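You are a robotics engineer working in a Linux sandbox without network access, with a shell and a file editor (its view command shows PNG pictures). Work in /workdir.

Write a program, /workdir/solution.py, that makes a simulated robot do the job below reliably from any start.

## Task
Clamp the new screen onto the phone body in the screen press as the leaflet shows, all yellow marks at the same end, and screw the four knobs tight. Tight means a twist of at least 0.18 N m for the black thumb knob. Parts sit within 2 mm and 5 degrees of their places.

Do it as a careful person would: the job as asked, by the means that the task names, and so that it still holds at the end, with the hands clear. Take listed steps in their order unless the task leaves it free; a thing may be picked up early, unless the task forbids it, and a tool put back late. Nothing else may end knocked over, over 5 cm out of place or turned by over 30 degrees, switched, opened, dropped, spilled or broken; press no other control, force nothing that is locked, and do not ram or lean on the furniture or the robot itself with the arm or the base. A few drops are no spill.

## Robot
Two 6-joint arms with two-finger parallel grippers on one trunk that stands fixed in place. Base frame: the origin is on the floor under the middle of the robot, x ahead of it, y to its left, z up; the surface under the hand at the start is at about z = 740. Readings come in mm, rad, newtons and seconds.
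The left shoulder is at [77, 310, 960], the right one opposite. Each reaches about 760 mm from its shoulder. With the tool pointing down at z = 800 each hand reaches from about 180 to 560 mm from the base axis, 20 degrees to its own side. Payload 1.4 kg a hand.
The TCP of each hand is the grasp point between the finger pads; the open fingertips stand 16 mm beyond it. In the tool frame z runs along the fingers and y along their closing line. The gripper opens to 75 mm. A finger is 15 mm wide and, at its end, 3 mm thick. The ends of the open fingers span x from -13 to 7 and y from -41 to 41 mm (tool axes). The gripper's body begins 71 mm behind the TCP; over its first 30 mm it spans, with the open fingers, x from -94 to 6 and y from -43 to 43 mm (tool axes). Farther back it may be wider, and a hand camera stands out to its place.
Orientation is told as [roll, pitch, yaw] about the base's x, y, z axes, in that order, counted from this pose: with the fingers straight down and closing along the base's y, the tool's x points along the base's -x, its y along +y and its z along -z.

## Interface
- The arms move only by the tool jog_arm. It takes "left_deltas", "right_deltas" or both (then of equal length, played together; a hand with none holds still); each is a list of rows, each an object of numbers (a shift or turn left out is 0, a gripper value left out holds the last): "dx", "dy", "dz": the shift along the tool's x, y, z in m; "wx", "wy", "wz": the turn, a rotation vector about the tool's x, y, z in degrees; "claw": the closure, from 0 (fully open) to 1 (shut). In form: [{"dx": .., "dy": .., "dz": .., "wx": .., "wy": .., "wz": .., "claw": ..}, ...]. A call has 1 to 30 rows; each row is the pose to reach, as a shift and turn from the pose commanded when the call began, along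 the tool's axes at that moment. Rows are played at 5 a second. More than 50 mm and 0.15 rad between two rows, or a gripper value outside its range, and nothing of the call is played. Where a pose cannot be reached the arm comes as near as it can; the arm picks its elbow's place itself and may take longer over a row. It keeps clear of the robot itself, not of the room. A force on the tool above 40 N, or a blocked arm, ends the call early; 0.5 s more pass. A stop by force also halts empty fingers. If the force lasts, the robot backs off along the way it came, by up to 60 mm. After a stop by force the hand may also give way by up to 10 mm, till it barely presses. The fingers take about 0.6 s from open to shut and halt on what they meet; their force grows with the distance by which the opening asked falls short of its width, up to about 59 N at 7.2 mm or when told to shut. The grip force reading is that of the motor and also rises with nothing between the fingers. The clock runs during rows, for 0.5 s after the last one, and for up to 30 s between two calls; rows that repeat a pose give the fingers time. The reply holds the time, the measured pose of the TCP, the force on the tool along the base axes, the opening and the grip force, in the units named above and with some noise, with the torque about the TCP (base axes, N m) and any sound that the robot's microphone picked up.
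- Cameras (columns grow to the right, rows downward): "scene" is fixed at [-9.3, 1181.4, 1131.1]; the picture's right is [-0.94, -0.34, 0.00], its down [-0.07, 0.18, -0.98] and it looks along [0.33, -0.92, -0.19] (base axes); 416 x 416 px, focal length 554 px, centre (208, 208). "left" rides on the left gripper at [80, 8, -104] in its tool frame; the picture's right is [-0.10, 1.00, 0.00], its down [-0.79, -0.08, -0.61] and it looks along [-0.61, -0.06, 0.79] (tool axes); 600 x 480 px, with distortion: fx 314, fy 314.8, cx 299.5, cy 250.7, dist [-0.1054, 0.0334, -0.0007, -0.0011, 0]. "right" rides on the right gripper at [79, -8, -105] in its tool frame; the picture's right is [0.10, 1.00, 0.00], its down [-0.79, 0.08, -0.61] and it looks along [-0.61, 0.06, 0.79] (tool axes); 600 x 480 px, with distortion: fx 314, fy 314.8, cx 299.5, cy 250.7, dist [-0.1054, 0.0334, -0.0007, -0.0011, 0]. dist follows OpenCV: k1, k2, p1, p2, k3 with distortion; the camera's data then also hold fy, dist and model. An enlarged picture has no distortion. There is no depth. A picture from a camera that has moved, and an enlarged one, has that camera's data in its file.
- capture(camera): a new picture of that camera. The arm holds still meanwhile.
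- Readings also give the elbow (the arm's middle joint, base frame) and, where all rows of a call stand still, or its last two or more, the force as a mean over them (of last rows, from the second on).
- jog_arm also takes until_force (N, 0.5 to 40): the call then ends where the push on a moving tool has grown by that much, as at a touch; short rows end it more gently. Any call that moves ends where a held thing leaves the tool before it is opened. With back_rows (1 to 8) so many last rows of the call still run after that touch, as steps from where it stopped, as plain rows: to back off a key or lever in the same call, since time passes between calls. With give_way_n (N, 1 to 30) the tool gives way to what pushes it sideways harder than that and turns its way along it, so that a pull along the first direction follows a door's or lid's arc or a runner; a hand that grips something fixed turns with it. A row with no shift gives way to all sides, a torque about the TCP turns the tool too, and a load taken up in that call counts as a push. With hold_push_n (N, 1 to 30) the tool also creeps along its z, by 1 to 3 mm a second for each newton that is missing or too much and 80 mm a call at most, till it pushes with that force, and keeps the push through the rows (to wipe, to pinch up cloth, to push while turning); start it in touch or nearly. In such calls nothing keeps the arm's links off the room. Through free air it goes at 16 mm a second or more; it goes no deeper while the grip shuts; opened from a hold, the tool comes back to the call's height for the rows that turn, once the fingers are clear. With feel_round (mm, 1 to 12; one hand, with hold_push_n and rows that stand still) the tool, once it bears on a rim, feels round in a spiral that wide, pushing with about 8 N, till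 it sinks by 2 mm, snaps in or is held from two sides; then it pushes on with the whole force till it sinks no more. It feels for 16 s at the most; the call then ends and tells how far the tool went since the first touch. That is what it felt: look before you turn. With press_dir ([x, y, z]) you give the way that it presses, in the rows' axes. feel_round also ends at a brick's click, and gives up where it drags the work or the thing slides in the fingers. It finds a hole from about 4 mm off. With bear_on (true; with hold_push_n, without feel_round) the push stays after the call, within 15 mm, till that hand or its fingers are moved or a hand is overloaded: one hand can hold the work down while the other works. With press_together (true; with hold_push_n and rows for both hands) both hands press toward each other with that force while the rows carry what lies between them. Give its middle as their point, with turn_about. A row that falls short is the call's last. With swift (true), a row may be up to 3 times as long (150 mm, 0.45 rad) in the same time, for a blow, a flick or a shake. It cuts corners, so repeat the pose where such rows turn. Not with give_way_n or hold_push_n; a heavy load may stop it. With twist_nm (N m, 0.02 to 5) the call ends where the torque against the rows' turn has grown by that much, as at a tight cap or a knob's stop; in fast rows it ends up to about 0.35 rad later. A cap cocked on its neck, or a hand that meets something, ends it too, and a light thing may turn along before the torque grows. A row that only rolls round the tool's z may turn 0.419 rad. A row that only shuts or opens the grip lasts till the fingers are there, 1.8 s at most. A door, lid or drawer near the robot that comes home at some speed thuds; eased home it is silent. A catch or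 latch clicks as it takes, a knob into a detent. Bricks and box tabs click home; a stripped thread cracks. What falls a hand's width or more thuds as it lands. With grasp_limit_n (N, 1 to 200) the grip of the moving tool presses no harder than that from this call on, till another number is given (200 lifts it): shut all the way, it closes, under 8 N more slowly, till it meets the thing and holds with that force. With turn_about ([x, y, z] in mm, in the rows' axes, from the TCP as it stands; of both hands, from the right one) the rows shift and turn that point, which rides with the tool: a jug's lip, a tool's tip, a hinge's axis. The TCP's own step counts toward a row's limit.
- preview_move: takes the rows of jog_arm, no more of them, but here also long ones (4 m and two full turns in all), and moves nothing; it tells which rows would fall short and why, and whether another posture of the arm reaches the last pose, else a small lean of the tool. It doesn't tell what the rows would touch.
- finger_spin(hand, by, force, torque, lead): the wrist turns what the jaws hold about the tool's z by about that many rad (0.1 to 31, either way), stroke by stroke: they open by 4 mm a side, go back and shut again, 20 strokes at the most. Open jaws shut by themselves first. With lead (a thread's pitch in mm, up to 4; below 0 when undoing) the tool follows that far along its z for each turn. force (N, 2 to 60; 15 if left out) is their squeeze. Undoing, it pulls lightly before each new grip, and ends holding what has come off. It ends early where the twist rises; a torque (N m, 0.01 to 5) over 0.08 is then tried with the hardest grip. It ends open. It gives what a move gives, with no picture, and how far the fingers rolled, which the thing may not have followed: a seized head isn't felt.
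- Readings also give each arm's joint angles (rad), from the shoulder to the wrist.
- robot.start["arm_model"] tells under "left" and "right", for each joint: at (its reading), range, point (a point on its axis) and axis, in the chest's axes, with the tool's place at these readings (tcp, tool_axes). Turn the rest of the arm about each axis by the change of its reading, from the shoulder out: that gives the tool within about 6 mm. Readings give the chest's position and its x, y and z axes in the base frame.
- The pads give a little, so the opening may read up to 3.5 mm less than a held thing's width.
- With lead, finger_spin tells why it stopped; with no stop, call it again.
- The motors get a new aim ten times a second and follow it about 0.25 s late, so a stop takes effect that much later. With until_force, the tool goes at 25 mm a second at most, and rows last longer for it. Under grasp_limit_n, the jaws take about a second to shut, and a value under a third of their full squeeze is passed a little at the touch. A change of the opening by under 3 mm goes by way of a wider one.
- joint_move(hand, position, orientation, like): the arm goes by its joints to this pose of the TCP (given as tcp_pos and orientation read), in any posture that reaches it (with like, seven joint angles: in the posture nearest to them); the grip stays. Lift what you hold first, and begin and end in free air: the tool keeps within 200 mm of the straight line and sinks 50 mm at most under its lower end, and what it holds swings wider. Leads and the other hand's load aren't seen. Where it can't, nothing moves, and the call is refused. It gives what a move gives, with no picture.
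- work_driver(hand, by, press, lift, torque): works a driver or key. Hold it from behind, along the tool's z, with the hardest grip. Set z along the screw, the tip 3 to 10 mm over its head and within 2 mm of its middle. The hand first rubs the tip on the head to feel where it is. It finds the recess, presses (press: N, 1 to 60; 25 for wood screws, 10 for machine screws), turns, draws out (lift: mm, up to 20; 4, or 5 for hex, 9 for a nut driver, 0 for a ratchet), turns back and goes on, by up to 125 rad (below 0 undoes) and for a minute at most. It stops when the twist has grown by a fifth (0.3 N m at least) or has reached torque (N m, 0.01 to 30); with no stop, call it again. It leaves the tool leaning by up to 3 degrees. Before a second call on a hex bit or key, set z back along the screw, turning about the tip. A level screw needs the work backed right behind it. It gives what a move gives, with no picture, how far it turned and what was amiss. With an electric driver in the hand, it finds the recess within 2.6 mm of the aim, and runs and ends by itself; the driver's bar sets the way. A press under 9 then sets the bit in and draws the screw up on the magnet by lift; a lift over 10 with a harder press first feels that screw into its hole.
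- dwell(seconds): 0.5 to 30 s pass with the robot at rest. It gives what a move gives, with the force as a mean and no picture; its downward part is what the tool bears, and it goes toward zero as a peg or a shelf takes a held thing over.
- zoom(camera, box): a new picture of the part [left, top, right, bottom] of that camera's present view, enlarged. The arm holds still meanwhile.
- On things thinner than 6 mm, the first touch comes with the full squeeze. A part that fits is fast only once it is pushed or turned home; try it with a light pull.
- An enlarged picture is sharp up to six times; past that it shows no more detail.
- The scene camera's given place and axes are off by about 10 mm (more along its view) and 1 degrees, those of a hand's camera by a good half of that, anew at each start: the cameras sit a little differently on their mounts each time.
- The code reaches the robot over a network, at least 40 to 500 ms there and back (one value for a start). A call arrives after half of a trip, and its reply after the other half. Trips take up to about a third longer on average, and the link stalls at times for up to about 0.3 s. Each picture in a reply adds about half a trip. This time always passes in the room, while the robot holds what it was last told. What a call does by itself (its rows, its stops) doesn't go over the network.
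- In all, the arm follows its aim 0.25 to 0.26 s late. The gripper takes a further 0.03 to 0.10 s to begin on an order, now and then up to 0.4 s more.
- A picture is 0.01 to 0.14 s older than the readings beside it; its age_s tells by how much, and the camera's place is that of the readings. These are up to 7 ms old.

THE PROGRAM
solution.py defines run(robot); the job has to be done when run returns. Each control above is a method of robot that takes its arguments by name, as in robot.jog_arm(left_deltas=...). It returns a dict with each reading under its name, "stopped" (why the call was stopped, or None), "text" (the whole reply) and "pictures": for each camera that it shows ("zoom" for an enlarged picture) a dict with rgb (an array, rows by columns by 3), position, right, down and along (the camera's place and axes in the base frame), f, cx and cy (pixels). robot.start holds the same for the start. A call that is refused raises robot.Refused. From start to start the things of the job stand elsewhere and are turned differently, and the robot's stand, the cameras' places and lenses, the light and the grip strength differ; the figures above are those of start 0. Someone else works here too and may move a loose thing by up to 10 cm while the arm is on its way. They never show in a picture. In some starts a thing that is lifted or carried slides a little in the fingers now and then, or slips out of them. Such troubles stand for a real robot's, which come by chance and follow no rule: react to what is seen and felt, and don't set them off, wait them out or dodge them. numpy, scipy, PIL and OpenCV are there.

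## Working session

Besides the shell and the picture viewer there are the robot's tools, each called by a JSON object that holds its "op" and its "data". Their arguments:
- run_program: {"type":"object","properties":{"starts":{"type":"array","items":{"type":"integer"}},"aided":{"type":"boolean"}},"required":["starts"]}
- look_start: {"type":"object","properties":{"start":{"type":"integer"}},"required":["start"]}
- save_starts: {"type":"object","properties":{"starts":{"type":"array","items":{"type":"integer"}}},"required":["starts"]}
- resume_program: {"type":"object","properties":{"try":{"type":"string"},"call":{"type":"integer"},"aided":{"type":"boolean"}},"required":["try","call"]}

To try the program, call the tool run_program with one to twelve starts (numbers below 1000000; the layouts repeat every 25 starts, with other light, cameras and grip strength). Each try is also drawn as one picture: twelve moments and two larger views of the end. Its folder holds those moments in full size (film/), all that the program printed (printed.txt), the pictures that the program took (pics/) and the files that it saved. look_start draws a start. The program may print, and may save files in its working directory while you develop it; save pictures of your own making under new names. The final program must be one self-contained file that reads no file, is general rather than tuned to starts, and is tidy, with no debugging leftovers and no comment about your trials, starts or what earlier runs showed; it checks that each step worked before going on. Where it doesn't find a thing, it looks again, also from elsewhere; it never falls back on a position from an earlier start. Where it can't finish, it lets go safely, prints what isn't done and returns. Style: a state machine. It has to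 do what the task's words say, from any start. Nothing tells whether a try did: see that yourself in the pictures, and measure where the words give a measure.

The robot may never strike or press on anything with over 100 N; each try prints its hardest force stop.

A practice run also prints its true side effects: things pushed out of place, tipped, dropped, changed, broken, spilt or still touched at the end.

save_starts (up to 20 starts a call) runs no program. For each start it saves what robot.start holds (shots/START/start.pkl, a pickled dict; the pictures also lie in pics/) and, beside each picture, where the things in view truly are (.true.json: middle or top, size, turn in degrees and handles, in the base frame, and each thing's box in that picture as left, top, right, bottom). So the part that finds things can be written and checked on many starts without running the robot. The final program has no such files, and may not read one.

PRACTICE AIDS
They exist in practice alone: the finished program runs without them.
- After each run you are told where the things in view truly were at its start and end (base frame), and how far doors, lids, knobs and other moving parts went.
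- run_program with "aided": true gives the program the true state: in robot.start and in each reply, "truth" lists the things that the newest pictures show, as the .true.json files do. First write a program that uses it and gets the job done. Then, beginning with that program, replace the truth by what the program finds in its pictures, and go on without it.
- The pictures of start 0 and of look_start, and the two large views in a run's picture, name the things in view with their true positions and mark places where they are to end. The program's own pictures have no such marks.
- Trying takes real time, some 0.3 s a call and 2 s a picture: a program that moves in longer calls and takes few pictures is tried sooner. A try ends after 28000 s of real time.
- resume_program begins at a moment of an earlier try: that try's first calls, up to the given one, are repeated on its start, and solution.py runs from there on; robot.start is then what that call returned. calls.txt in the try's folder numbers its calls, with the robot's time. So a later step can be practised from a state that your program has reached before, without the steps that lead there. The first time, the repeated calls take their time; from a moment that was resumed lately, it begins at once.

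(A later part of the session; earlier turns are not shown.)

```bash
cd /workdir && cat src/50_arm.py && cat src/00_head.py && cat src/30_shapes.py
```

```text
# ---------------------------------------------------------------- moving

# How far each joint's command has to lead for the joint to keep sliding.
FRICTION = np.array([2, 26, 16, 15, 12, 10]) * 1e-3
# A shake that dies away leaves the wrist joints at their command, whatever their friction.
WRIST_SHAKE = np.outer([30, 30, -22, -22, 15, 15, -9, -9, 0], [0, 0, 0, 1, 1, 0.8]) * 1e-3
ROW_SHIFT, ROW_TURN, MOST_ROWS = 48.0, 0.145, 30
TRAVEL_Z = PRESS_Z + STUD_TOP + 35


class Setback(Exception):
    """A step did not work out."""


class Arm:
    """Drives one arm joint by joint, and knows how its readings differ from the truth."""

    def __init__(self, robot, side):
        self.robot, self.side, self.sign = robot, side, 1 if side == "left" else -1
        self.offsets = np.zeros(6)          # true joint angles less read ones
        self.sag = np.zeros(3)              # how far the load keeps the wrist joints from their command
        self.least_y = -490.0               # how far to the right it may go
        self.note(robot.start)
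        self.command = self.angles.copy()
        picture = robot.start["pictures"].get(side) or robot.capture(camera=side)["pictures"][side]
        self.lens = Lens(picture)
        self.read_mount = inverse(forward(self.sign, self.angles)) @ camera_pose(picture)
        self.mount = self.read_mount        # the camera's true pose from the fingertips

    @property
    def joints(self):
        return self.angles + self.offsets

    @property
    def tip(self):
        return forward(self.sign, self.joints)

    def note(self, reply):
        """Takes in the readings of a reply. The tool's position is read more finely than the joints."""
        read = np.array(reply[self.side + "_joint angles"])
        self.angles = np.array([-self.sign * read[0], read[1], read[3], read[4],
                                self.sign * (read[5] - np.pi / 2), -self.sign * read[6]])
        turn = Rotation.from_euler("xyz", reply[self.side + "_orientation"]).as_matrix() @ FINGERS_DOWN
        self.sharpen(pose(reply[self.side + "_tcp_pos"], turn) @ pose(TIP_IN_TOOL), 6e-4, 6e-4)
        self.time, self.gap = reply["t"], reply[self.side + "_finger_gap"]
        self.force = np.array(reply[self.side + "_force"])
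        self.torque = np.array(reply[self.side + "_torque"])

    def sharpen(self, read_tip, turn_noise, joint_noise):
        weights = 1 / np.repeat([0.1, turn_noise], 3)
        system = np.vstack([jacobian(self.sign, self.angles) * weights[:, None], np.eye(6) / joint_noise])
        gaps = np.r_[difference(read_tip, forward(self.sign, self.angles)) * weights, np.zeros(6)]
        self.angles = self.angles + np.linalg.lstsq(system, gaps, rcond=None)[0]

    def tcp_at(self, angles):
        return forward(self.sign, angles) @ pose(-TIP_IN_TOOL)

    def steps_between(self, start, end, shift, turn):
        change = difference(self.tcp_at(end), self.tcp_at(start))
        return max(norm(change[:3]) / shift, norm(change[3:]) / turn, abs(end - start).max() / (1.5 * turn))

    def send(self, commands, gap=None, **options):
        """Plays joint commands as rows. Gives the reason if the robot stopped early."""
        rows = [self.command]
        for command in commands:
            count = int(1.02 * self.steps_between(rows[-1], command, ROW_SHIFT, ROW_TURN)) + 1
            rows += list(np.linspace(rows[-1], command, count + 1)[1:])
        claw = {} if gap is None else {"claw": float(np.clip(1 - gap / FULL_GAP, 0, 1))}
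        for first in range(1, len(rows), MOST_ROWS):
            origin, deltas = inverse(self.tcp_at(self.command)), []
            for row in rows[first:first + MOST_ROWS]:
                step = origin @ self.tcp_at(row)
                values = np.r_[step[:3, 3] / 1000, rot_vector(step[:3, :3]) / DEG].tolist()
                deltas.append(dict(zip(("dx", "dy", "dz", "wx", "wy", "wz"), values), **claw))
            reply = self.robot.jog_arm(**{self.side + "_deltas": deltas}, **options)
            self.command = rows[first + len(deltas) - 1]
            self.note(reply)
            if reply["stopped"] or "out of reach" in reply["text"]:
                self.anchor()
                return reply["stopped"] or "out of reach"
        return None

    def play(self, commands, gap=None, **options):
        stopped = self.send(commands, gap, **options)
        if stopped:
            raise Setback(f"the {self.side} arm stopped: {stopped}")

    def anchor(self):
        """Makes the present pose the commanded one, so that rows count from a known pose."""
        self.command, tcp = self.angles.copy(), self.tcp_at(self.angles)
        orientation = Rotation.from_matrix(tcp[:3, :3] @ FINGERS_DOWN).as_euler("xyz")
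        self.note(self.robot.joint_move(hand=self.side, position=tcp[:3, 3].tolist(), orientation=orientation.tolist()))

    def led(self, path):
        """The commands that make the joints follow the path in spite of their friction."""
        path = np.array(path) - self.offsets
        lead, commands = np.zeros(6), []
        for before, row in zip([self.angles, *path], path):
            lead = np.clip(lead + (row - before) / 3e-3, -1, 1)
            commands.append(row + lead * FRICTION)
        return commands

    def follow(self, waypoints, gap=None, pace=1.0):
        """Eases through waypoints of joint angles and comes to rest, with slack joints, at the last."""
        waypoints = np.array([self.joints, *waypoints])
        lengths = [self.steps_between(a, b, 40 * pace, 0.13 * pace) + 1e-6 for a, b in zip(waypoints, waypoints[1:])]
        marks = np.r_[0, np.cumsum(lengths)]
        count = int(marks[-1]) + 3
        speeds = np.minimum(1, np.minimum(np.arange(1, count + 1) / 2, np.arange(count, 0, -1) / 4))
        times = np.cumsum(speeds) / speeds.sum() * marks[-1]
        commands = self.led(np.array([np.interp(times, marks, column) for column in waypoints.T]).T)
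        self.play(commands + [commands[-1], waypoints[-1] - self.offsets], gap)

    def at_height(self, joints, z, point=(0, 0, 0)):
        """The joints with the shoulder alone turned so that a point of the hand lies at the height z."""
        joints = np.array(joints)
        axis = toward(joints[0] + np.pi / 2)
        pivot = np.array([SHOULDER_X, self.sign * SHOULDER_Y, SHOULDER_Z]) + toward(joints[0]) * SHOULDER_OUT
        for _ in range(4):
            here = apply(forward(self.sign, joints), point)
            joints[1] += np.clip((z - here[2]) / min(np.cross(axis, here - pivot)[2], -50), -0.4, 0.4)
        return joints

    def plumb(self, joints, z, step):
        """A path that takes the fingertips to the height z, straight up or down as far as the arm's reach allows."""
        path, start = [joints], forward(self.sign, joints)[2, 3]
        for height in np.linspace(start, z, int(abs(z - start) / step) + 2)[1:]:
            tip = forward(self.sign, path[-1])
            straight = joints_for(self.sign, moved(tip, (max(0.1 - trunk_room(tip), 0), 0, height - tip[2, 3])))
            path.append(self.at_height(path[-1], height) if straight is None else straight)
        return path

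    def travel(self, goal, gap=None, z=TRAVEL_Z, pace=1.0):
        """Goes up to the height z, across, and down to the goal."""
        def raised(joints):
            return self.plumb(joints, max(z, forward(self.sign, joints)[2, 3]), 25)

        up, down = raised(self.joints), raised(goal)[::-1]
        across = [raised(joints)[-1] for joints in np.linspace(up[-1], down[0], 8)]
        self.follow(up + across + down, gap, pace)
        self.sag = np.zeros(3)

    def rise(self, height):
        self.follow(self.plumb(self.joints, self.tip[2, 3] + height, 10), pace=0.25)

    def lower(self, z):
        """Lowers the fingertips straight toward z and leaves them bearing on what they meet."""
        commands = self.led(self.plumb(self.joints, z, 3))
        self.play(commands + commands[-1:] * 2)

    def swing(self, z, point=(0, 0, 0)):
        """Moves a point of the hand toward the height z by the shoulder alone, friction holding the other joints.

        The arm is so soft that it bears on what it meets with about a newton for each 3 mm that are left."""
        depth = apply(self.tip, point)[2] - z
        goal = self.at_height(self.joints, z, point) - self.offsets
        commands = np.tile(self.command, (int(abs(depth) / 3) + 2, 1))
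        commands[:, 1] = np.linspace(self.angles[1], goal[1], len(commands)) + (1 if depth > 0 else -1.25) * FRICTION[1]
        self.play([*commands, commands[-1]])

    def swing_down(self, z, beyond=0.0):
        """Swings the fingertips to the height z and a way beyond it, and farther still if friction holds them short."""
        self.swing(z - beyond)
        short = self.tip[2, 3] - z
        if short > 3:
            self.swing(z - beyond - min(short, 12))

    def landing(self, want, point):
        """The joints that, by shoulder and wrist alone, give a point of the hand its place and yaw in the pose `want`."""
        joints, free, matched = self.joints, [1, 3, 4, 5], [0, 1, 2, 5]
        for _ in range(4):
            miss = difference(want @ pose(point), forward(self.sign, joints) @ pose(point))
            joints[free] += np.linalg.solve(jacobian(self.sign, joints, point)[np.ix_(matched, free)], miss[matched])
        return joints

    def aim(self, want, point, within, radius):
        """Sets the arm so that swinging down brings a point of the hand to its place in the pose `want`.

        Only the wrist can make small steps, so the whole arm moves only if the wrist would tilt the hand too much."""
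        target = apply(want, point)
        goal, _ = nearest_joints(self.sign, want, target, 12 * DEG)
        if goal is None:
            raise Setback("the place is out of reach")
        if norm(difference(forward(self.sign, self.landing(want, point)), forward(self.sign, goal))[3:]) > 2 * DEG:
            self.follow([self.at_height(goal, max(apply(self.tip, point)[2], target[2] + 14), point)], pace=0.25)
        for shakes in range(10):
            miss = difference(forward(self.sign, self.at_height(self.joints, target[2], point)) @ pose(point), want @ pose(point))
            if norm(miss[:3]) + abs(miss[5]) * radius < within * (1 + shakes / 8):
                break
            wrist = (self.landing(want, point) - self.offsets)[3:]
            self.play(np.r_[self.command[0], self.angles[1], self.command[2], wrist + self.sag] + WRIST_SHAKE)
            self.sag += 0.35 * (wrist - self.angles[3:])

    def relax(self):
        self.play([self.angles])

    def set_gap(self, gap, **options):
        self.play([self.angles] * 3, gap, **options)

    def look(self, point=None, radius=None, box=None):
        """A view from the hand's camera: all of it, or enlarged around a point."""
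        if point is not None:
            seen = apply(inverse(self.tip @ self.mount), point)
            half = np.clip(self.lens.focal[0] * radius / max(seen[2], 50), 40, 240) * np.array([1.25, 1])
            centre = np.clip(self.lens.project(seen), half, self.lens.size - half)
            box = np.r_[centre - half, centre + half].round().astype(int).tolist() if half[1] < 200 else None
        if box is None:
            picture = self.robot.capture(camera=self.side)["pictures"][self.side]
        else:
            picture = self.robot.zoom(camera=self.side, box=box)["pictures"]["zoom"]
        self.sharpen(camera_pose(picture) @ inverse(self.read_mount), 3e-4, 2e-3)
        tip = self.tip
        return View(picture, tip @ self.mount, [solid.at(tip) for solid in hand_solids(round(self.gap))[:-1]])

    def posture(self, tip):
        """The joints for this pose of the fingertips; None if it is out of reach or too near the wall."""
        joints = joints_for(self.sign, tip)
        return joints if joints is not None and rightmost(tip, joints) > self.least_y else None

    def viewpoint(self, point, distance, yaw, lean):
        """The joints from which the point shows at this distance, clear of the fingers; None if there are none."""
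        turn = tool_rotation(yaw, lean)
        return self.posture(pose(point - turn @ apply(self.mount, distance * unit([0, -0.36, 1])), turn))


def calibrate(arms, sightings, tips, press):
    """Finds the joint offsets, the camera mounts and the press's pose.

    A sighting is an arm, its read angles and the press's pose from its camera; tips are in the cameras' frames."""
    of_an_arm = np.r_[np.array([0.7, 1, 1, 2.3, 2.3, 2.3]) * DEG, np.full(3, 7.0), np.full(3, 0.6 * DEG)]
    spreads = np.r_[np.tile(of_an_arm, len(arms)), 100, 100, 1, 1]

    def unpack(scaled):
        values = scaled * spreads
        own = {arm: (part[:6], moved(arm.read_mount, part[6:9], part[9:]))
               for arm, part in zip(arms, values[:-4].reshape(-1, 12))}
        return own, moved(press, values[-4:-1], EZ * values[-1])

    def misfit(scaled):
        own, frame = unpack(scaled)
        rows = [apply(own[arm][1], tip) / 0.15 for arm, tip in tips.items()]
        for arm, angles, seen in sightings:
            offsets, mount = own[arm]
            error = difference(forward(arm.sign, angles + offsets) @ mount @ seen, frame) / np.repeat([1, 0.3 * DEG], 3)
            rows.append(error / (1 + error @ error / 25) ** 0.25)
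        return np.concatenate([scaled, *rows])

    own, frame = unpack(least_squares(misfit, np.zeros(len(spreads)), max_nfev=15).x)
    for arm in arms:
        arm.offsets, arm.mount = own[arm]
    return frame


"""Clamps a new screen onto a phone body in the screen press.

The leaflet's order is: pad, phone body, screen, press plate, two bars, four collars, four knobs.
The left hand assembles; what it cannot take as it lies is first set down anew by either hand.
Things are found by colour and then measured by fitting their edges in the hand cameras' pictures.
Lengths are in mm and angles in rad; a pose is a 4 x 4 matrix in the robot's base frame.
"""
from dataclasses import dataclass
from enum import Enum, auto
from functools import cached_property, lru_cache
from itertools import combinations, product

import cv2
import numpy as np
from scipy.linalg import block_diag
from scipy.ndimage import gaussian_filter1d
from scipy.optimize import least_squares
from scipy.spatial import ConvexHull
from scipy.spatial.transform import Rotation

# ---------------------------------------------------------------- the things' shapes

TABLE_Z, BOARD_Z, RISER_Z, PRESS_Z = 740.0, 748.0, 755.0, 760.0
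BOARD_HALF = np.array([135.0, 320.0])
CLEAR_OF_WALL = 625.0       # so far to the right of the board's middle the room is free
STUDS = np.array([(33, -47, 0), (33, 47, 0), (-33, -47, 0), (-33, 47, 0)], float)   # press frame: x to the yellow band
PINS = np.array([(50, 33, 0), (50, -33, 0), (-50, 33, 0), (-50, -33, 0), (65.5, 0, 0), (-65.5, 0, 0)], float)
STUD_TOP, PIN_TOP, POST_RADIUS = 50.0, 24.0, 3.0
THREAD_START, THREAD_PITCH = 47.7, 1.0

# How the colour (red, green, blue) changes on leaving a thing across its outline.
ANY, LIGHTER, DARKER = (0, 0, 0), (0.58, 0.58, 0.58), (-0.58, -0.58, -0.58)
LESS_RED, LESS_BLUE, LESS_PURPLE, LESS_YELLOW = (-0.7, 0.7, 0), (0.7, 0, -0.7), (0, 0.8, -0.6), (-0.4, -0.4, 0.8)


def edge_rows(points, along, outward, change):
    """Edge samples, one to a row: point, direction of the edge, outward direction, change of colour."""
    return np.hstack([np.broadcast_to(np.asarray(column, float), np.shape(points))
                      for column in (points, along, outward, change)])


def straight_edge(start, end, outward, change, count):
    return edge_rows(np.linspace(start, end, count), unit(np.subtract(end, start)), outward, change)


def circle(radius, centre=(0, 0, 0), count=40):
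    """An outline: points and their outward normals."""
    normals = np.array([toward(angle) for angle in np.arange(count) * 2 * np.pi / count])
    return centre + radius * normals, normals


def rounded_rectangle(length, width, radius, centre=(0, 0, 0)):
    inner = np.array([length / 2 - radius, width / 2 - radius, 0])
    corners = inner * np.array([(1, -1, 0), (1, 1, 0), (-1, 1, 0), (-1, -1, 0), (1, -1, 0)])
    points, normals = [], []
    for side, (start, end) in enumerate(zip(corners, corners[1:])):
        straight = np.linspace(start, end, int(2.5 * np.sqrt(norm(end - start))))
        points += [*straight, end, end, end]
        normals += [toward((side + part) * np.pi / 2) for part in [0] * len(straight) + [0.25, 0.5, 0.75]]
    return centre + np.array(points) + radius * np.array(normals), np.array(normals)


class Prism:
    """A convex outline drawn out along z. Marks are outlines on its faces, creases the edges between seen faces."""

    def __init__(self, outline, bottom, top, change, marks=(), creases=True):
        (self.points, self.normals), self.bottom, self.top = outline, bottom, top
        self.change, self.marks, self.creases = change, marks, creases
        self.solid = Solid.around(np.vstack([self.points + EZ * bottom, self.points + EZ * top]))

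    def edges(self, eye):
        facing = ((eye - self.points) * self.normals).sum(1)
        rows = []
        for z, up in ((self.top, 1), (self.bottom, -1)):
            face_seen = up * (eye[2] - z) > 0
            rim = edge_rows(self.points + EZ * z, np.cross(EZ, self.normals), self.normals + up * EZ, self.change)
            if face_seen:
                rim[facing > 0, 9:] = ANY
                rows += [edge_rows(points + EZ * z, np.cross(EZ, normals), normals, change)
                         for (points, normals), change in self.marks]
            rows.append(rim[face_seen | (facing > 0) if self.creases else face_seen ^ (facing > 0)])
        inset = 0.15 * (self.top - self.bottom)
        for index in np.nonzero((facing > 0) != np.roll(facing > 0, 1))[0]:
            index -= abs(facing[index - 1]) < abs(facing[index])
            foot = self.points[index]
            rows.append(straight_edge(foot + EZ * (self.bottom + inset), foot + EZ * (self.top - inset),
                                      self.normals[index], self.change, int(4 * inset)))
        return np.vstack(rows)


@dataclass(eq=False)
class Kind:
    """A sort of part. Its frame lies in the middle of its underside, x along its length."""
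    name: str
    length: float
    width: float
    height: float
    prisms: list
    seat_z: float
    seats: list

    @property
    def round(self):
        return self.length == self.width

    @property
    def flat(self):
        return len(self.seats) == 1

    @property
    def middle(self):
        """The middle of what the fingers take it by."""
        return EZ * (self.prisms[0].bottom + self.prisms[0].top) / 2

    @property
    def entry_z(self):
        """The height in the press at which it meets the pins or studs that guide it."""
        return PIN_TOP - 2 if self.flat else STUD_TOP

    @cached_property
    def rims(self):
        return np.vstack([prism.points + EZ * z for prism in self.prisms for z in (prism.bottom, prism.top)])

    def solids(self, frame):
        return [prism.solid.at(frame) for prism in self.prisms]

    def edges(self, eye):
        rows = []
        for prism in self.prisms:
            own = prism.edges(eye)
            for other in self.prisms:
                if other is not prism:
                    own = own[~other.solid.hides(own[:, :3], eye, -0.2)]
            rows.append(own)
        return np.vstack(rows)


def flat_kind(name, seat_z, *prisms):
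    return Kind(name, 124, 59, round(prisms[0].top), list(prisms), seat_z, [pose()])


PHONE_OUTLINE = rounded_rectangle(124, 59, 6)
PAD = flat_kind("red pad", 0, Prism(PHONE_OUTLINE, 0, 5, LESS_RED))
PHONE = flat_kind("phone body", 5,
                  Prism(PHONE_OUTLINE, 0.6, 7, LESS_PURPLE, [(rounded_rectangle(120, 55, 3), DARKER)], creases=False))
GLASS, LABEL = rounded_rectangle(122.4, 57.7, 6), rounded_rectangle(11.6, 30.2, 0.2, (45.9, 0, 0))
SCREEN = flat_kind("screen", 12, Prism(rounded_rectangle(122.7, 58, 6), 0.3, 2.8, ANY,
                                       [(GLASS, LIGHTER), (LABEL, LESS_YELLOW)], creases=False))
PLATE = flat_kind("press plate", 15, Prism(PHONE_OUTLINE, 4, 9.6, ANY),
                  Prism(rounded_rectangle(122, 57, 6), 0, 4, LIGHTER, creases=False))
BAR = Kind("clamp bar", 116, 20, 10,
           [Prism(rounded_rectangle(115.7, 19.8, 0.7), 0.5, 9.7, LESS_BLUE,
                  [(circle(3.4, (x, 0, 0), 16), LIGHTER) for x in (-47, 47)])],
           25, [level((x, 0, 0), np.pi / 2) for x in (33, -33)])
COLLAR = Kind("collar", 16, 16, 8, [Prism(circle(8.08), 0, 8, ANY, [(circle(3.35, count=16), LIGHTER)])],
              35, [pose(stud) for stud in STUDS])
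KNOB = Kind("knob", 26, 26, 15,
            [Prism(circle(12.6, count=56), 6, 14, LIGHTER, creases=False), Prism(circle(7.5), 0, 5, LESS_YELLOW)],
            43, [pose(stud) for stud in STUDS])
LEAFLET = (PAD, PHONE, SCREEN, PLATE, BAR, COLLAR, KNOB)
MARKED = (PHONE, SCREEN)        # their x points to the yellow mark
SURE, MEASURED = 0.83, 2.0      # a part that is spotted with a score above SURE is taken to be there


@dataclass(eq=False)
class Part:
    kind: Kind
    frame: np.ndarray
    score: float = 1.0
    set_downs: int = 0
    hard_steps: int = 0     # of a knob: how often it has been turned on with the twist that is asked for

    @property
    def tight(self):
        return self.hard_steps >= 4

    @property
    def middle(self):
        return apply(self.frame, self.kind.middle)

    @property
    def rims(self):
        return apply(self.frame, self.kind.rims)

    def twins_among(self, parts):
        return [part for part in parts if part.kind is self.kind and norm(part.middle - self.middle) < 14 + self.kind.length / 10]


class PressShape:
    """The press base and the parts seated on it. Its frame lies in the middle of the top of its plate."""
    length, width, height = 176, 124, 0
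    rims = np.vstack([rounded_rectangle(length, width, 3)[0]] + [
        foot + EZ * z for feet, top in ((STUDS, STUD_TOP), (PINS, PIN_TOP)) for foot in feet for z in np.arange(top, 0, -4)])

    def __init__(self):
        self.seated = []

    def edges(self, eye):
        rows = [straight_edge((x, -56, 0), (x, 56, 0), side * EX, LESS_YELLOW, 24) for x, side in ((72.15, -1), (86.35, 1))]
        for out, along, half, count in ((EY, 80 * EX, 62, 36), (-EY, 80 * EX, 62, 36), (-EX, 54 * EY, 88, 24)):
            side_seen = eye @ out > half + 8
            middle = out * (half - 0.3) - 0.4 * EZ if side_seen else out * (half + 0.1) - 0.75 * EZ
            rows.append(straight_edge(middle - along, middle + along, out, DARKER if side_seen else LIGHTER, count))
        for (out, along, half), side, flank in product(((EY, 56 * EX, 29.5), (EX, 24 * EY, 62)), (-1, 1), (-1, 1)):
            line = out * (side * half + flank * 0.5)        # the printed outline of the phone
            rows.append(straight_edge(line - along, line + along, flank * out, DARKER, int(norm(along) / 3)))
        for feet, low, high, change in ((STUDS, 35, 48, ANY), (PINS, 6, 17, DARKER)):
            for foot in feet:
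                away = unit((foot - eye) * [1, 1, 0])
                aside = np.cross(EZ, away)
                for out in (aside, -aside):
                    flank = foot + POST_RADIUS * out
                    rows.append(straight_edge(flank + low * EZ, flank + high * EZ, out, change, 8))
                if feet is STUDS:
                    brow = foot + away * (POST_RADIUS - 0.6) + STUD_TOP * EZ
                    rows.append(straight_edge(brow - 0.4 * aside, brow + 0.4 * aside, away + EZ, ANY, 5))
        rows = np.vstack(rows)
        for part in self.seated:
            for solid in part.kind.solids(part.frame):
                rows = rows[~solid.hides(rows[:, :3], eye, 0.8)]
            if part.kind is BAR:
                own = BAR.edges(apply(inverse(part.frame), eye))[::3]
                own[:, :9] = own[:, :9] @ np.kron(np.eye(3), part.frame[:3, :3].T)
                own[:, :3] += part.frame[:3, 3]
                rows = np.vstack([rows, own])
        return rows
```

```bash
cd /workdir && cat src/60_plan.py && cat tools/b.sh tools/ed.py exp/f1.py exp/cap.py
```

```text
# ---------------------------------------------------------------- planning

FIRST_TURN = 60 * DEG       # with which a knob takes its thread
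SPIN_GAP, STROKE_STEP = 42, 8 * DEG
AMPLE_ROOM = 5
LEANS = np.r_[-36:42:3, 42:53:1.5] * DEG
EASY_LEANS = (-36 * DEG, 42 * DEG)      # between these the camera keeps well off the ground
WEDGE = np.array([np.sin(WEDGE_LEAN), 0, np.cos(WEDGE_LEAN)])       # a finger's middle line, in tool axes
EASEL = np.array([(BOARD_HALF[0] + 32 + 0.45 * z, y, z) for y in range(-220, 221, 20) for z in range(-20, 220, 20)])
BOARD_RIM = np.vstack([np.linspace(side * BOARD_HALF * start, side * BOARD_HALF, count) for side in (1, -1)
                       for start, count in (((1, -1), 160), ((-1, 1), 70))]) @ np.eye(2, 3) + EZ * (BOARD_Z - PRESS_Z)
SHARED_SPOTS = np.array(list(product(range(280, 480, 15), range(-100, 200, 20), [0.0])))


@dataclass
class Grasp:
    arm: Arm
    tip: np.ndarray         # the fingertips' pose on the part
    joints: np.ndarray
    grip: np.ndarray        # the part's pose from the fingertips once they have shut
    width: float            # of the part between the fingers
    depth: float            # how far the fingertips reach below the point that they take
    cost: float
    on_ground: bool         # whether the fingers go down until they touch
    gap: float = FULL_GAP
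    room: float = None      # how far the hand keeps off other things
    taken: np.ndarray = None    # the grip as it was last known for sure
    seat: np.ndarray = None     # where the part goes in the press; None if it is to be set down anew
    goal: np.ndarray = None     # the joints that take it there


def tips_around(point, turn, z):
    """The pose of fingertips that reach down to z and have the point in the middle of their pads."""
    heel_below = max(-turn[2] @ HEEL, 0)
    middle_line, point = turn @ WEDGE, point + turn[:, 0] * heel_below
    return pose(point + middle_line * (z + heel_below - point[2]) / middle_line[2], turn)


def settled(kind, grip):
    """The grip as the shutting fingers leave it: the part lies midway between them and square to them."""
    if kind.round:
        across = unit(EY - grip[1, 2] * grip[:3, 2])
    else:
        across = max((side * axis for axis in grip[:3, 1:3].T for side in (1, -1)), key=lambda axis: axis[1])
    turn = unit(np.cross(across, EY)) * np.arccos(min(across[1], 1))
    middle = apply(grip, kind.middle)
    grip = moved(turned_about(grip, middle, turn), -middle[1] * EY)
    return turned_over(kind, grip) if grip[2, 2] > 0 and kind in (BAR, COLLAR) else grip


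def turned_over(kind, frame):
    return frame @ pose(EZ * kind.height, rot(EX * np.pi))


def hand_for(kind, frame, grip, yaw):
    """The fingertips' pose that holds the part at the frame; a round part is turned so that the hand has this yaw."""
    tip = frame @ inverse(grip)
    return turned_about(tip, frame[:3, 3], EZ * (yaw - yaw_of(tip))) if kind.round else tip


def around(points, centre, radius=220):
    return points[norm((points - centre)[:, :2]) < radius]


def yaw_of(tip):
    return heading(np.cross(tip[:3, 1], EZ))


class Bench:
    """What is known to stand where, and the ways of handling a part among it."""

    def __init__(self):
        self.shape = PressShape()
        self.press = self.board = None
        self.loose = []
        self.mistaken = []          # what was taken for a loose part and turned out not to be one
        self.failed_tips = []       # the fingertips' poses in grasps that did not work out

    def slabs(self):
        """The board, the press and its stack: a frame, half the length and width, and the height of the top for each."""
        slabs = [(self.board, BOARD_HALF, BOARD_Z), (self.press, (self.shape.length / 2, self.shape.width / 2), PRESS_Z)]
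        return slabs + [(self.press @ part.frame, (part.kind.length / 2, part.kind.width / 2),
                         PRESS_Z + part.kind.seat_z + part.kind.height) for part in self.shape.seated if not part.kind.round]

    def ground_z(self, points, margin=0.0):
        """The height of the table or the highest slab under the points, each slab grown by the margin."""
        return np.max([np.where(np.all(abs(apply(inverse(frame), points)[..., :2]) < np.add(half, margin), -1), top, TABLE_Z)
                       for frame, half, top in self.slabs()], 0)

    def blockers(self, part):
        """The solids that may hide a loose part from a camera, but for those that it lies on."""
        posts = [(self.press @ pose(stud), (9, 9), PRESS_Z + STUD_TOP) for stud in STUDS]
        solids = [Solid.box((-x, x), (-y, y), (-60, top - frame[2, 3])).at(frame) for frame, (x, y), top in self.slabs() + posts]
        return [solid for solid in solids if solid.distance(part.middle - EZ * part.kind.height) > 0]

    def is_seated(self, part, within):
        """Whether what was taken for a loose part is one that already sits in the press."""
        alike = [other for other in self.shape.seated if other.kind is part.kind or other.kind.flat and part.kind.flat]
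        return any(norm(apply(self.press, other.middle) - part.middle) < within for other in alike)

    def free_seats(self, kind):
        taken = [part.frame[:2, 3] for part in self.shape.seated if part.kind is kind]
        return [seat for seat in kind.seats if all(norm(seat[:2, 3] - place) > 10 for place in taken)]

    def seats_under(self, part):
        """The free seats that a loose part seems to have dropped into, the right way round."""
        kind, frame = part.kind, inverse(self.press) @ part.frame
        if tilt_of(frame) > 5 * DEG or kind in MARKED and frame[0, 0] < 0:
            return []
        return [seat for seat in self.free_seats(kind) if norm(seat[:3, 3] + EZ * kind.seat_z - frame[:3, 3]) < 6]

    def press_rims(self, above=0.0):
        points = apply(self.press, np.vstack([self.shape.rims, *(part.rims for part in self.shape.seated)]))
        return points[points[:, 2] > above]

    def obstacles(self, but=None):
        """Points on all that stands about. What is spotted on the press itself counts only once it is measured."""
        loose = [part.rims for part in self.loose if part is not but and part.score > SURE
                 and (part.score == MEASURED or self.ground_z(part.middle) < PRESS_Z)]
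        return np.vstack([self.press_rims(), apply(self.board, EASEL), apply(self.board, BOARD_RIM), *loose])

    def room(self, tip, gap, obstacles):
        """How far the hand keeps off the obstacles, and its bulk off the ground."""
        bulk = apply(tip, hand_corners(gap)[-2:])
        distances = [(bulk[..., 2] - min(self.ground_z(bulk, 30).max(), BOARD_Z)).min() - 4]
        obstacles = obstacles[obstacles[:, 2] > min(tip[2, 3], apply(tip, HEEL)[2]) + 1.5]
        if len(obstacles):
            distances += [solid.distance(apply(inverse(tip), obstacles)).min() for solid in hand_solids(gap)]
        return min(distances)

    def failures_near(self, tip):
        return sum(norm(difference(tip, other) * np.repeat([1, 40], 3)) < 16 for other in self.failed_tips)

    def grasps(self, arm, part, leans=LEANS):
        """The ways in which the arm reaches the part, neighbours aside."""
        kind, frame, top = part.kind, part.frame, part.rims[:, 2].max()
        if kind.round and abs(frame[2, 2]) > np.cos(20 * DEG):
            yaws = np.arange(0, 2 * np.pi, 15 * DEG)
        else:
            yaws = heading(frame[:3, 2 if kind.round else 0]) + np.array([0, np.pi])
        offsets = (0,) if kind.round else (0, -5, 5, -20, 20, -35, 35, -48, 48) if kind.flat else (0, -12, 12, -24, 24)
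        for yaw, offset in product(yaws, offsets):
            point = apply(frame, kind.middle + offset * EX)
            sweep = point + np.outer([0, -1, 1], toward(yaw + np.pi / 2)) * (kind.width / 2 + 10)
            ground = np.array([self.ground_z(sweep, 6), self.ground_z(sweep, -6)])
            z = max(ground.max(), point[2] - max(kind.middle[2] + 2.5, 0 if kind.flat else kind.width / 2))
            if z > point[2] + 2:
                continue
            drift = swing_slope(arm.sign, point) * (z - top)        # of the fingers, while they pass the part
            for lean in leans:
                tip = tips_around(point, tool_rotation(yaw, lean), z)
                tip = moved(tip, tip[:3, 1] * (tip[:3, 1] @ drift) / 2)
                joints = arm.posture(tip)
                if joints is not None and trunk_room(tip) > 12:
                    cost = (strain(joints) + (offset / 25) ** 2 + abs(lean - WEDGE_LEAN) + 0.3 * joints[5] ** 2
                            + max(lean - EASY_LEANS[1] + 3 * DEG, 0) / (2 * DEG) + np.ptp(ground) / 4 + (tip[2, 3] - z) / 3
                            + max(3 - trunk_room(tip) / 10, 0) + 2 * self.failures_near(tip))
                    grip = settled(kind, inverse(tip) @ frame)
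                    width, on_ground = np.ptp(kind.rims @ grip[1, :3]), z < ground[:, 1:].max() + 2
                    yield Grasp(arm, tip, joints, grip, width, point[2] - z, cost, on_ground)

    def room_for(self, grasp, part, others):
        """Gives the grasp the opening with which the fingers best swing down past the part and its neighbours."""
        if grasp.room is None:
            heights = np.linspace(grasp.tip[2, 3], part.rims[:, 2].max(), 3)
            tips = [forward(grasp.arm.sign, grasp.arm.at_height(grasp.joints, z)) for z in heights]
            grasp.room = -np.inf
            for gap in np.minimum(part.kind.width + np.array([26, 40, 14]), FULL_GAP):
                if grasp.room <= AMPLE_ROOM:
                    room = min(min(self.room(tip, gap, others), self.room(tip, gap, part.rims) + 2) for tip in tips)
                    if room > grasp.room:
                        grasp.room, grasp.gap = room, gap
        return grasp.room

    def to_seat(self, arm, part, grip):
        """The best free seat for a part that is held so: cost, seat and the joints at its entry."""
        kind, options = part.kind, []
        for seat, end in product(self.free_seats(kind), (0,) if kind.round or kind in MARKED else (0, np.pi)):
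            seat = moved(seat, turn=EZ * end)
            entry = self.press @ moved(seat, EZ * kind.entry_z)
            tip = hand_for(kind, entry, grip, bearing(arm.sign, entry[:3, 3]) + FIRST_TURN / 2 * (kind is KNOB))
            joints, tilt = nearest_joints(arm.sign, tip, entry[:3, 3], (10 if kind is BAR else 2) * DEG)
            home = moved(tip, EZ * (kind.seat_z - kind.entry_z))
            if joints is not None and self.room(home, kind.width + 6, self.press_rims(home[2, 3] + 8)) > 3:
                options.append((strain(joints) + tilt / DEG - seat[0, 3] / 60, seat, joints))
        return min(options, key=lambda option: option[0], default=None)

    def direct(self, arm, part):
        """The grasps with which the arm can take the part, under the eye of its camera, straight to a seat; best first."""
        grasps, known, blockers = [], {}, self.blockers(part)
        for grasp in self.grasps(arm, part, LEANS[LEANS <= EASY_LEANS[1]]):
            key = (grasp.grip[:3, 2:] * [40, 0.5]).round().astype(int).tobytes(), part.kind.round or grasp.grip[1, 1] > 0
            if key not in known:
                known[key] = self.to_seat(arm, part, grasp.grip)
            if known[key] is not None:
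                hidden = 1 - in_sight(part.rims[::5], apply(grasp.tip, arm.mount[:3, 3]), blockers).mean()
                cost, grasp.seat, grasp.goal = known[key]
                grasp.cost += cost + 2 * hidden
                if hidden < 0.4:
                    grasps.append(grasp)
        return sorted(grasps, key=lambda grasp: grasp.cost)

    def indirect(self, arms, part):
        """The grasps with which the part can be set down anew, first those that leave it upright."""
        grasps = [grasp for arm in arms for grasp in self.grasps(arm, part)]
        for grasp in grasps:
            upright_at = np.arctan2(-grasp.grip[0, 2], -grasp.grip[2, 2])
            grasp.cost += abs(upright_at - np.clip(upright_at, *EASY_LEANS)) / (3 * DEG)
        return sorted(grasps, key=lambda grasp: grasp.cost)

    def free_spots(self, part, tip, grip):
        """Poses, turned like `tip`, that set the held part down on level ground and clear of everything."""
        lying = Part(part.kind, pose(rotation=tip[:3, :3]) @ grip)
        rims, solid = lying.rims, Solid.around(lying.rims)
        needed = np.vstack([rims, circle(part.kind.width / 2 + 20, lying.middle, 8)[0]])
        ground = np.hstack([self.ground_z(needed[::2] + SHARED_SPOTS[:, None], margin) for margin in (10, -10)])
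        short_of_risers = apply(inverse(self.board), rims + SHARED_SPOTS[:, None])[..., 0].max(1) < -15
        others = self.obstacles(part)
        for index in np.nonzero((np.ptp(ground, axis=1) == 0) & (ground[:, 0] < PRESS_Z) & short_of_risers)[0]:
            spot = SHARED_SPOTS[index] + EZ * (ground[index, 0] - min(rims[:, 2].min(), tip[2, :3] @ HEEL, 0))
            level_with = around(others, spot, part.kind.length / 2 + 70) * [1, 1, 0] - SHARED_SPOTS[index] + EZ * lying.middle[2]
            space = solid.distance(level_with).min(initial=45)
            if space > 12:
                yield norm(spot[:2] - [360, 20]) / 150 + (45 - space) / 10, pose(spot, tip[:3, :3])

    def to_ground(self, arm, part, grip, then):
        """The joints that set the held part down as upright as can be, and if upright within reach of the arm `then`."""
        kind = part.kind
        turns = [rot(EX * roll) @ tool_rotation(0, lean) for roll in (0, -36 * DEG, 36 * DEG)
                 for lean in np.arange(*EASY_LEANS, DEG / 2)]
        turn = max(turns, key=lambda turn: turn[2] @ grip[:3, 2])
        upright = turn[2] @ grip[:3, 2] > np.cos(10 * DEG)
        options = []
        for yaw in np.arange(0, 2 * np.pi, 20 * DEG):
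            for cost, tip in self.free_spots(part, pose(rotation=rot(EZ * yaw) @ turn), grip):
                joints = joints_for(arm.sign, tip)
                if joints is not None and trunk_room(tip) > 25 and not self.failures_near(tip):
                    cost += strain(joints) + 0.3 * wrap(yaw) ** 2 + 3 * norm(swing_slope(then.sign, tip[:3, 3]))
                    options.append((cost, tip, joints, yaw))
        options.sort(key=lambda option: option[0])
        others, clear, tried = self.obstacles(part), [], set()
        for _, tip, joints, yaw in options:
            if yaw not in tried and self.room(tip, round(kind.width + 14), others) > 6:
                placed = Part(kind, tip @ grip)
                near = around(others, placed.middle)
                if not upright or any(self.room_for(grasp, placed, near) > 3 for grasp in self.direct(then, placed)[:12]):
                    return joints
                clear.append(joints)
                tried.add(yaw)
        return clear[0] if clear else None

    def plan(self, left, right, part):
        """How to go on with the part: straight to its seat if the left arm can, else to where it then can."""
        others = around(self.obstacles(part), part.middle)
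        direct = self.direct(left, part)
        indirect = [] if direct and part.set_downs > 1 else self.indirect((left, right), part)
        choices = [*product((direct, indirect), (AMPLE_ROOM, 2)), *product([direct + indirect], (-1, -4, -8, -15))]
        return next((grasp for grasps, least in choices for grasp in grasps if self.room_for(grasp, part, others) > least), None)

    def stroke(self, arm, knob):
        """The longest clockwise path of the hand around a seated knob, as joint angles."""
        centre = apply(self.press, knob.frame[:3, 3] * [1, 1, 0] + EZ * (STUD_TOP + 5))
        obstacles = around(self.obstacles(), centre)
        obstacles = obstacles[norm((obstacles - centre)[:, :2]) > KNOB.width]

        def side(sign, lean, least_elbow):
            for yaw in bearing(arm.sign, centre) + sign * np.arange(0.5, 9) * STROKE_STEP:
                tip = tips_around(centre, tool_rotation(yaw, lean), centre[2] - 10)
                joints = joints_for(arm.sign, tip)
                if joints is None or joints[2] < least_elbow or strain(joints) > 1 or self.room(tip, SPIN_GAP, obstacles) < 5:
                    return
                yield joints

        best = []
        for least_elbow in (1.05, 0.9, 0.7):
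            for lean in np.arange(18, 38, 3) * DEG:
                path = list(side(1, lean, least_elbow))[::-1] + list(side(-1, lean, least_elbow))
                best = path if len(path) > len(best) else best
            if len(best) > 8:
                break
        return best


#!/bin/bash
cd /workdir; cat src/*.py dev/log.py "$@" > solution.py; python3 -m py_compile solution.py
def sub(f,a,b,c=1):
    s=open(f).read(); assert a in s,(f,a); open(f,'w').write(s.replace(a,b,c))
def between(f,a,b,new):
    s=open(f).read(); i=s.index(a); j=s.index(b,i) if b else len(s); open(f,'w').write(s[:i]+new+s[j:])
H,G,K,S,V,A,P,J=('/workdir/src/%s.py'%n for n in '00_head 10_geom 20_kin 30_shapes 40_vision 50_arm 60_plan 70_job'.split())
def truth(word=None, near=None):
    T = ROBOT.last.get('truth') or []
    T = [t for t in T if word in t['name']]
    if near is not None: T = sorted(T, key=lambda t: norm(np.subtract(t['centre'], near)))[:1]
    return T
WORD = {'red pad': 'silicone', 'phone body': 'phone', 'screen': 'black screen', 'press plate': 'padded', 'clamp bar': 'bar', 'collar': 'collar', 'knob': 'knob'}
def trel(kind, near, seat):
    b, t = truth('base'), truth(WORD[kind.name], near)
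    if not b or not t: return None
    B = level((*b[0]['centre'][:2], 760), (b[0]['yaw'] + 90) * DEG)
    return (apply(inverse(B), t[0]['centre']) - seat[:3, 3] * [1, 1, 0] - EZ * kind.height / 2).round(1).tolist(), t[0]['yaw'], t[0].get('tilt'), 'base', b[0]['centre'][:2], b[0]['yaw']
_sw = Job.sight_work
def _sw2(s):
    _sw(s); f = inverse(s.bench.press) @ s.arm.tip @ s.grasp.grip
    P('   REL', _sys._getframe(1).f_code.co_name, f[:3, 3] - s.grasp.seat[:3, 3], 'axis', f[:2, 2] / DEG, 'grip', s.grasp.grip[:3, 3], 'true', trel(s.part.kind, s.arm.tip[:3, 3], s.grasp.seat))
Job.sight_work = _sw2
_st = Job.is_stuck
def _st2(s):
    t = trel(s.part.kind, s.arm.tip[:3, 3], s.grasp.seat) if s.grasp.seat is not None else None
    r = _st(s); P('   STUCK', r, t); return r
Job.is_stuck = _st2
_tk = Job.turn_knob
def _tk2(s, knob, commands):
    z = knob.frame[2, 3]; r = _tk(s, knob, commands)
    P('   TURN gap', s.arm.gap, 'deg %.0f' % ((z - knob.frame[2, 3]) * 360), 'Tz', s.arm.torque[2], 'z %.2f' % knob.frame[2, 3], trel(KNOB, s.arm.tip[:3, 3], knob.frame))
    return r
Job.turn_knob = _tk2
MOST_SECONDS = 3600
```

```bash
cd /workdir && cat tools/depth.py; cat tools/tw2.py; cat tools/picks.py | head -40
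```

```text
# true depth of each knob (from its true yaw and the steps of its rounded height) against the twist reading
exec(open('/workdir/tools/off.py').read())
RUNS=['023/%d'%s for s in (27,38,43,47,29,31,44,48,34,40)]+['022/%d'%s for s in (20,7,9,17,1,12,21,24,15)]
out={}
for r in RUNS:
    run='runs/%s_start%s'%tuple(r.split('/')); L=log(run); calls={e['n']:e for e in L if e['kind']=='call'}
    zest={int(l[1:].split()[0]):float(l.split(' z ')[1].split()[0]) for l in open(run+'/out.txt') if ' TURN ' in l}
    K={}
    for e in L:
        if e['kind']=='fit' and e['tag']=='sight_press': c=e['frame'][:3,3]
        if e['kind']=='sent' and e['tag'] in('turn_knob','take_knob'):
            T=[t for t in calls[e['n']]['o'].get('truth',[]) if 'knob' in t['name']]
            if not T: continue
            t=min(T,key=lambda t:norm(np.subtract(t['centre'],e['tip'][:3,3])))
            if norm(np.subtract(t['centre'],e['tip'][:3,3]))>35: continue
            k=tuple(np.sign(e['tip'][:2,3]-c[:2]).astype(int).tolist())
            K.setdefault(k,[]).append((e['n'],t['centre'][2],t['yaw'],e['torque'][2],zest.get(e['n'],np.nan),e['state']=='TIGHTEN',e['tag']=='turn_knob',yaw_of(e['tip'])/DEG,e['gap']))
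    for k,rows in K.items():
        A=np.array(rows,float); d=(-np.diff(A[:,2])+60)%360-60; turned=np.r_[0,np.cumsum(d)]/360
        lo,hi=(A[:,1]-0.5+turned).max(),(A[:,1]+0.5+turned).min()
        out[r,k]=np.c_[A,(lo+hi)/2-turned,np.full(len(A),hi-lo)]
pickle.dump(out,open('/tmp/depth.pkl','wb'))
exec(open('/workdir/tools/off.py').read())
import re
def knobs_of(r):
    run='runs/%s_start%s'%tuple(r.split('/')); S={e['n']:e for e in log(run) if e['kind']=='sent'}
    st=None; K={}; new=True
    for l in open(run+'/out.txt'):
        m=re.match(r'\[(\d+) \d+\] ([A-Z_]+) ',l)
        if m and m.group(2)!='SETBACK': st=m.group(2)
        if st!='TIGHTEN': continue
        if 'sight_press' in l:
            new=True; c=np.array(list(map(float,re.search(r'at \[([^\]]*)\]',l).group(1).split())))
        m=re.search(r'TURN gap (\S+) deg (\S+) Tz (\S+) z (\S+)',l)
        if m:
            e=S[int(l[1:].split()[0])]; k=tuple(np.sign(e['tip'][:2,3]-c[:2]).astype(int).tolist())
            if new: K.setdefault(k,[]).append([]); new=False
            K[k][-1].append((*map(float,m.groups()),e))
    return K
if __name__=='__main__':
  for r in sys.argv[1:]:
    print(r)
    for k,strokes in knobs_of(r).items():
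        print('  ',k,'z %.2f'%strokes[-1][-1][3],'n',len(strokes),' | '.join(' '.join('%d'%round(x[2]*100) for x in s) for s in strokes[-3:]))
# re-plans each logged PICK with the present code; shows lookout heights and refits with blockers
exec(open('/workdir/tools/off.py').read())
src=open('/workdir/dev/log.py').read()
ROBOT=None
exec(src[src.index('def _named'):src.index('def hook')]); _NAMED=_named()
for r in sys.argv[1:]:
    run='runs/%s_start%s'%tuple(r.split('/'));L=log(run);out=[];cnt=0
    for i,e in enumerate(L):
        if e['kind']=='state' and e['name']=='PICK':
            cnt+=1
            if cnt>26: break
            job=_thaw(e['job'],{});g0=job.grasp;job.arm=g0.arm;part=job.part
            hover=g0.arm.at_height(g0.joints,part.rims[:,2].max()+14)
            up=forward(g0.arm.sign,job.lookout_above(hover))[2,3]-forward(g0.arm.sign,hover)[2,3]
            g=job.bench.plan(job.left,job.right,part)
            d=lambda g:'None' if g is None else '%s y%d l%d %s'%(g.arm.side[0],round(yaw_of(g.tip)/DEG),round(np.arcsin(-g.tip[2,0])/DEG),'D' if g.seat is not None else 'I')
            o=''
            if d(g)!=d(g0): o+=' plan->'+d(g)
            if up>1: o+=' up%d'%up
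            for f in L[i+1:]:
                if f['kind']=='state': break
                if f['kind']=='fit' and f['tag']=='track_part':
                    v=view(run,f['views'][0]);part.frame=f['guesses'][0];v.blockers+=job.bench.blockers(part)
                    ft=locate([v],part.kind,f['guesses'],f['spread'],f['reach']);j=norm(difference(ft.frame,part.frame)[:3])
                    ok=ft.good(0.5+0.4*ramp(j,8,16));ch=norm(difference(ft.frame,f['frame'])[:3])
                    if not ok or ch>1: o+=' [%d %.2f->%.2f n%d ch%.1f j%d %s]'%(f['n'],f['share'],ft.share,ft.count,ch,j,'ok' if ok else 'BAD')
            if o: out.append('%d %s %s%s'%(e['n'],part.kind.name[:3],d(g0),o))
    print(r,' | '.join(out),flush=True)
```

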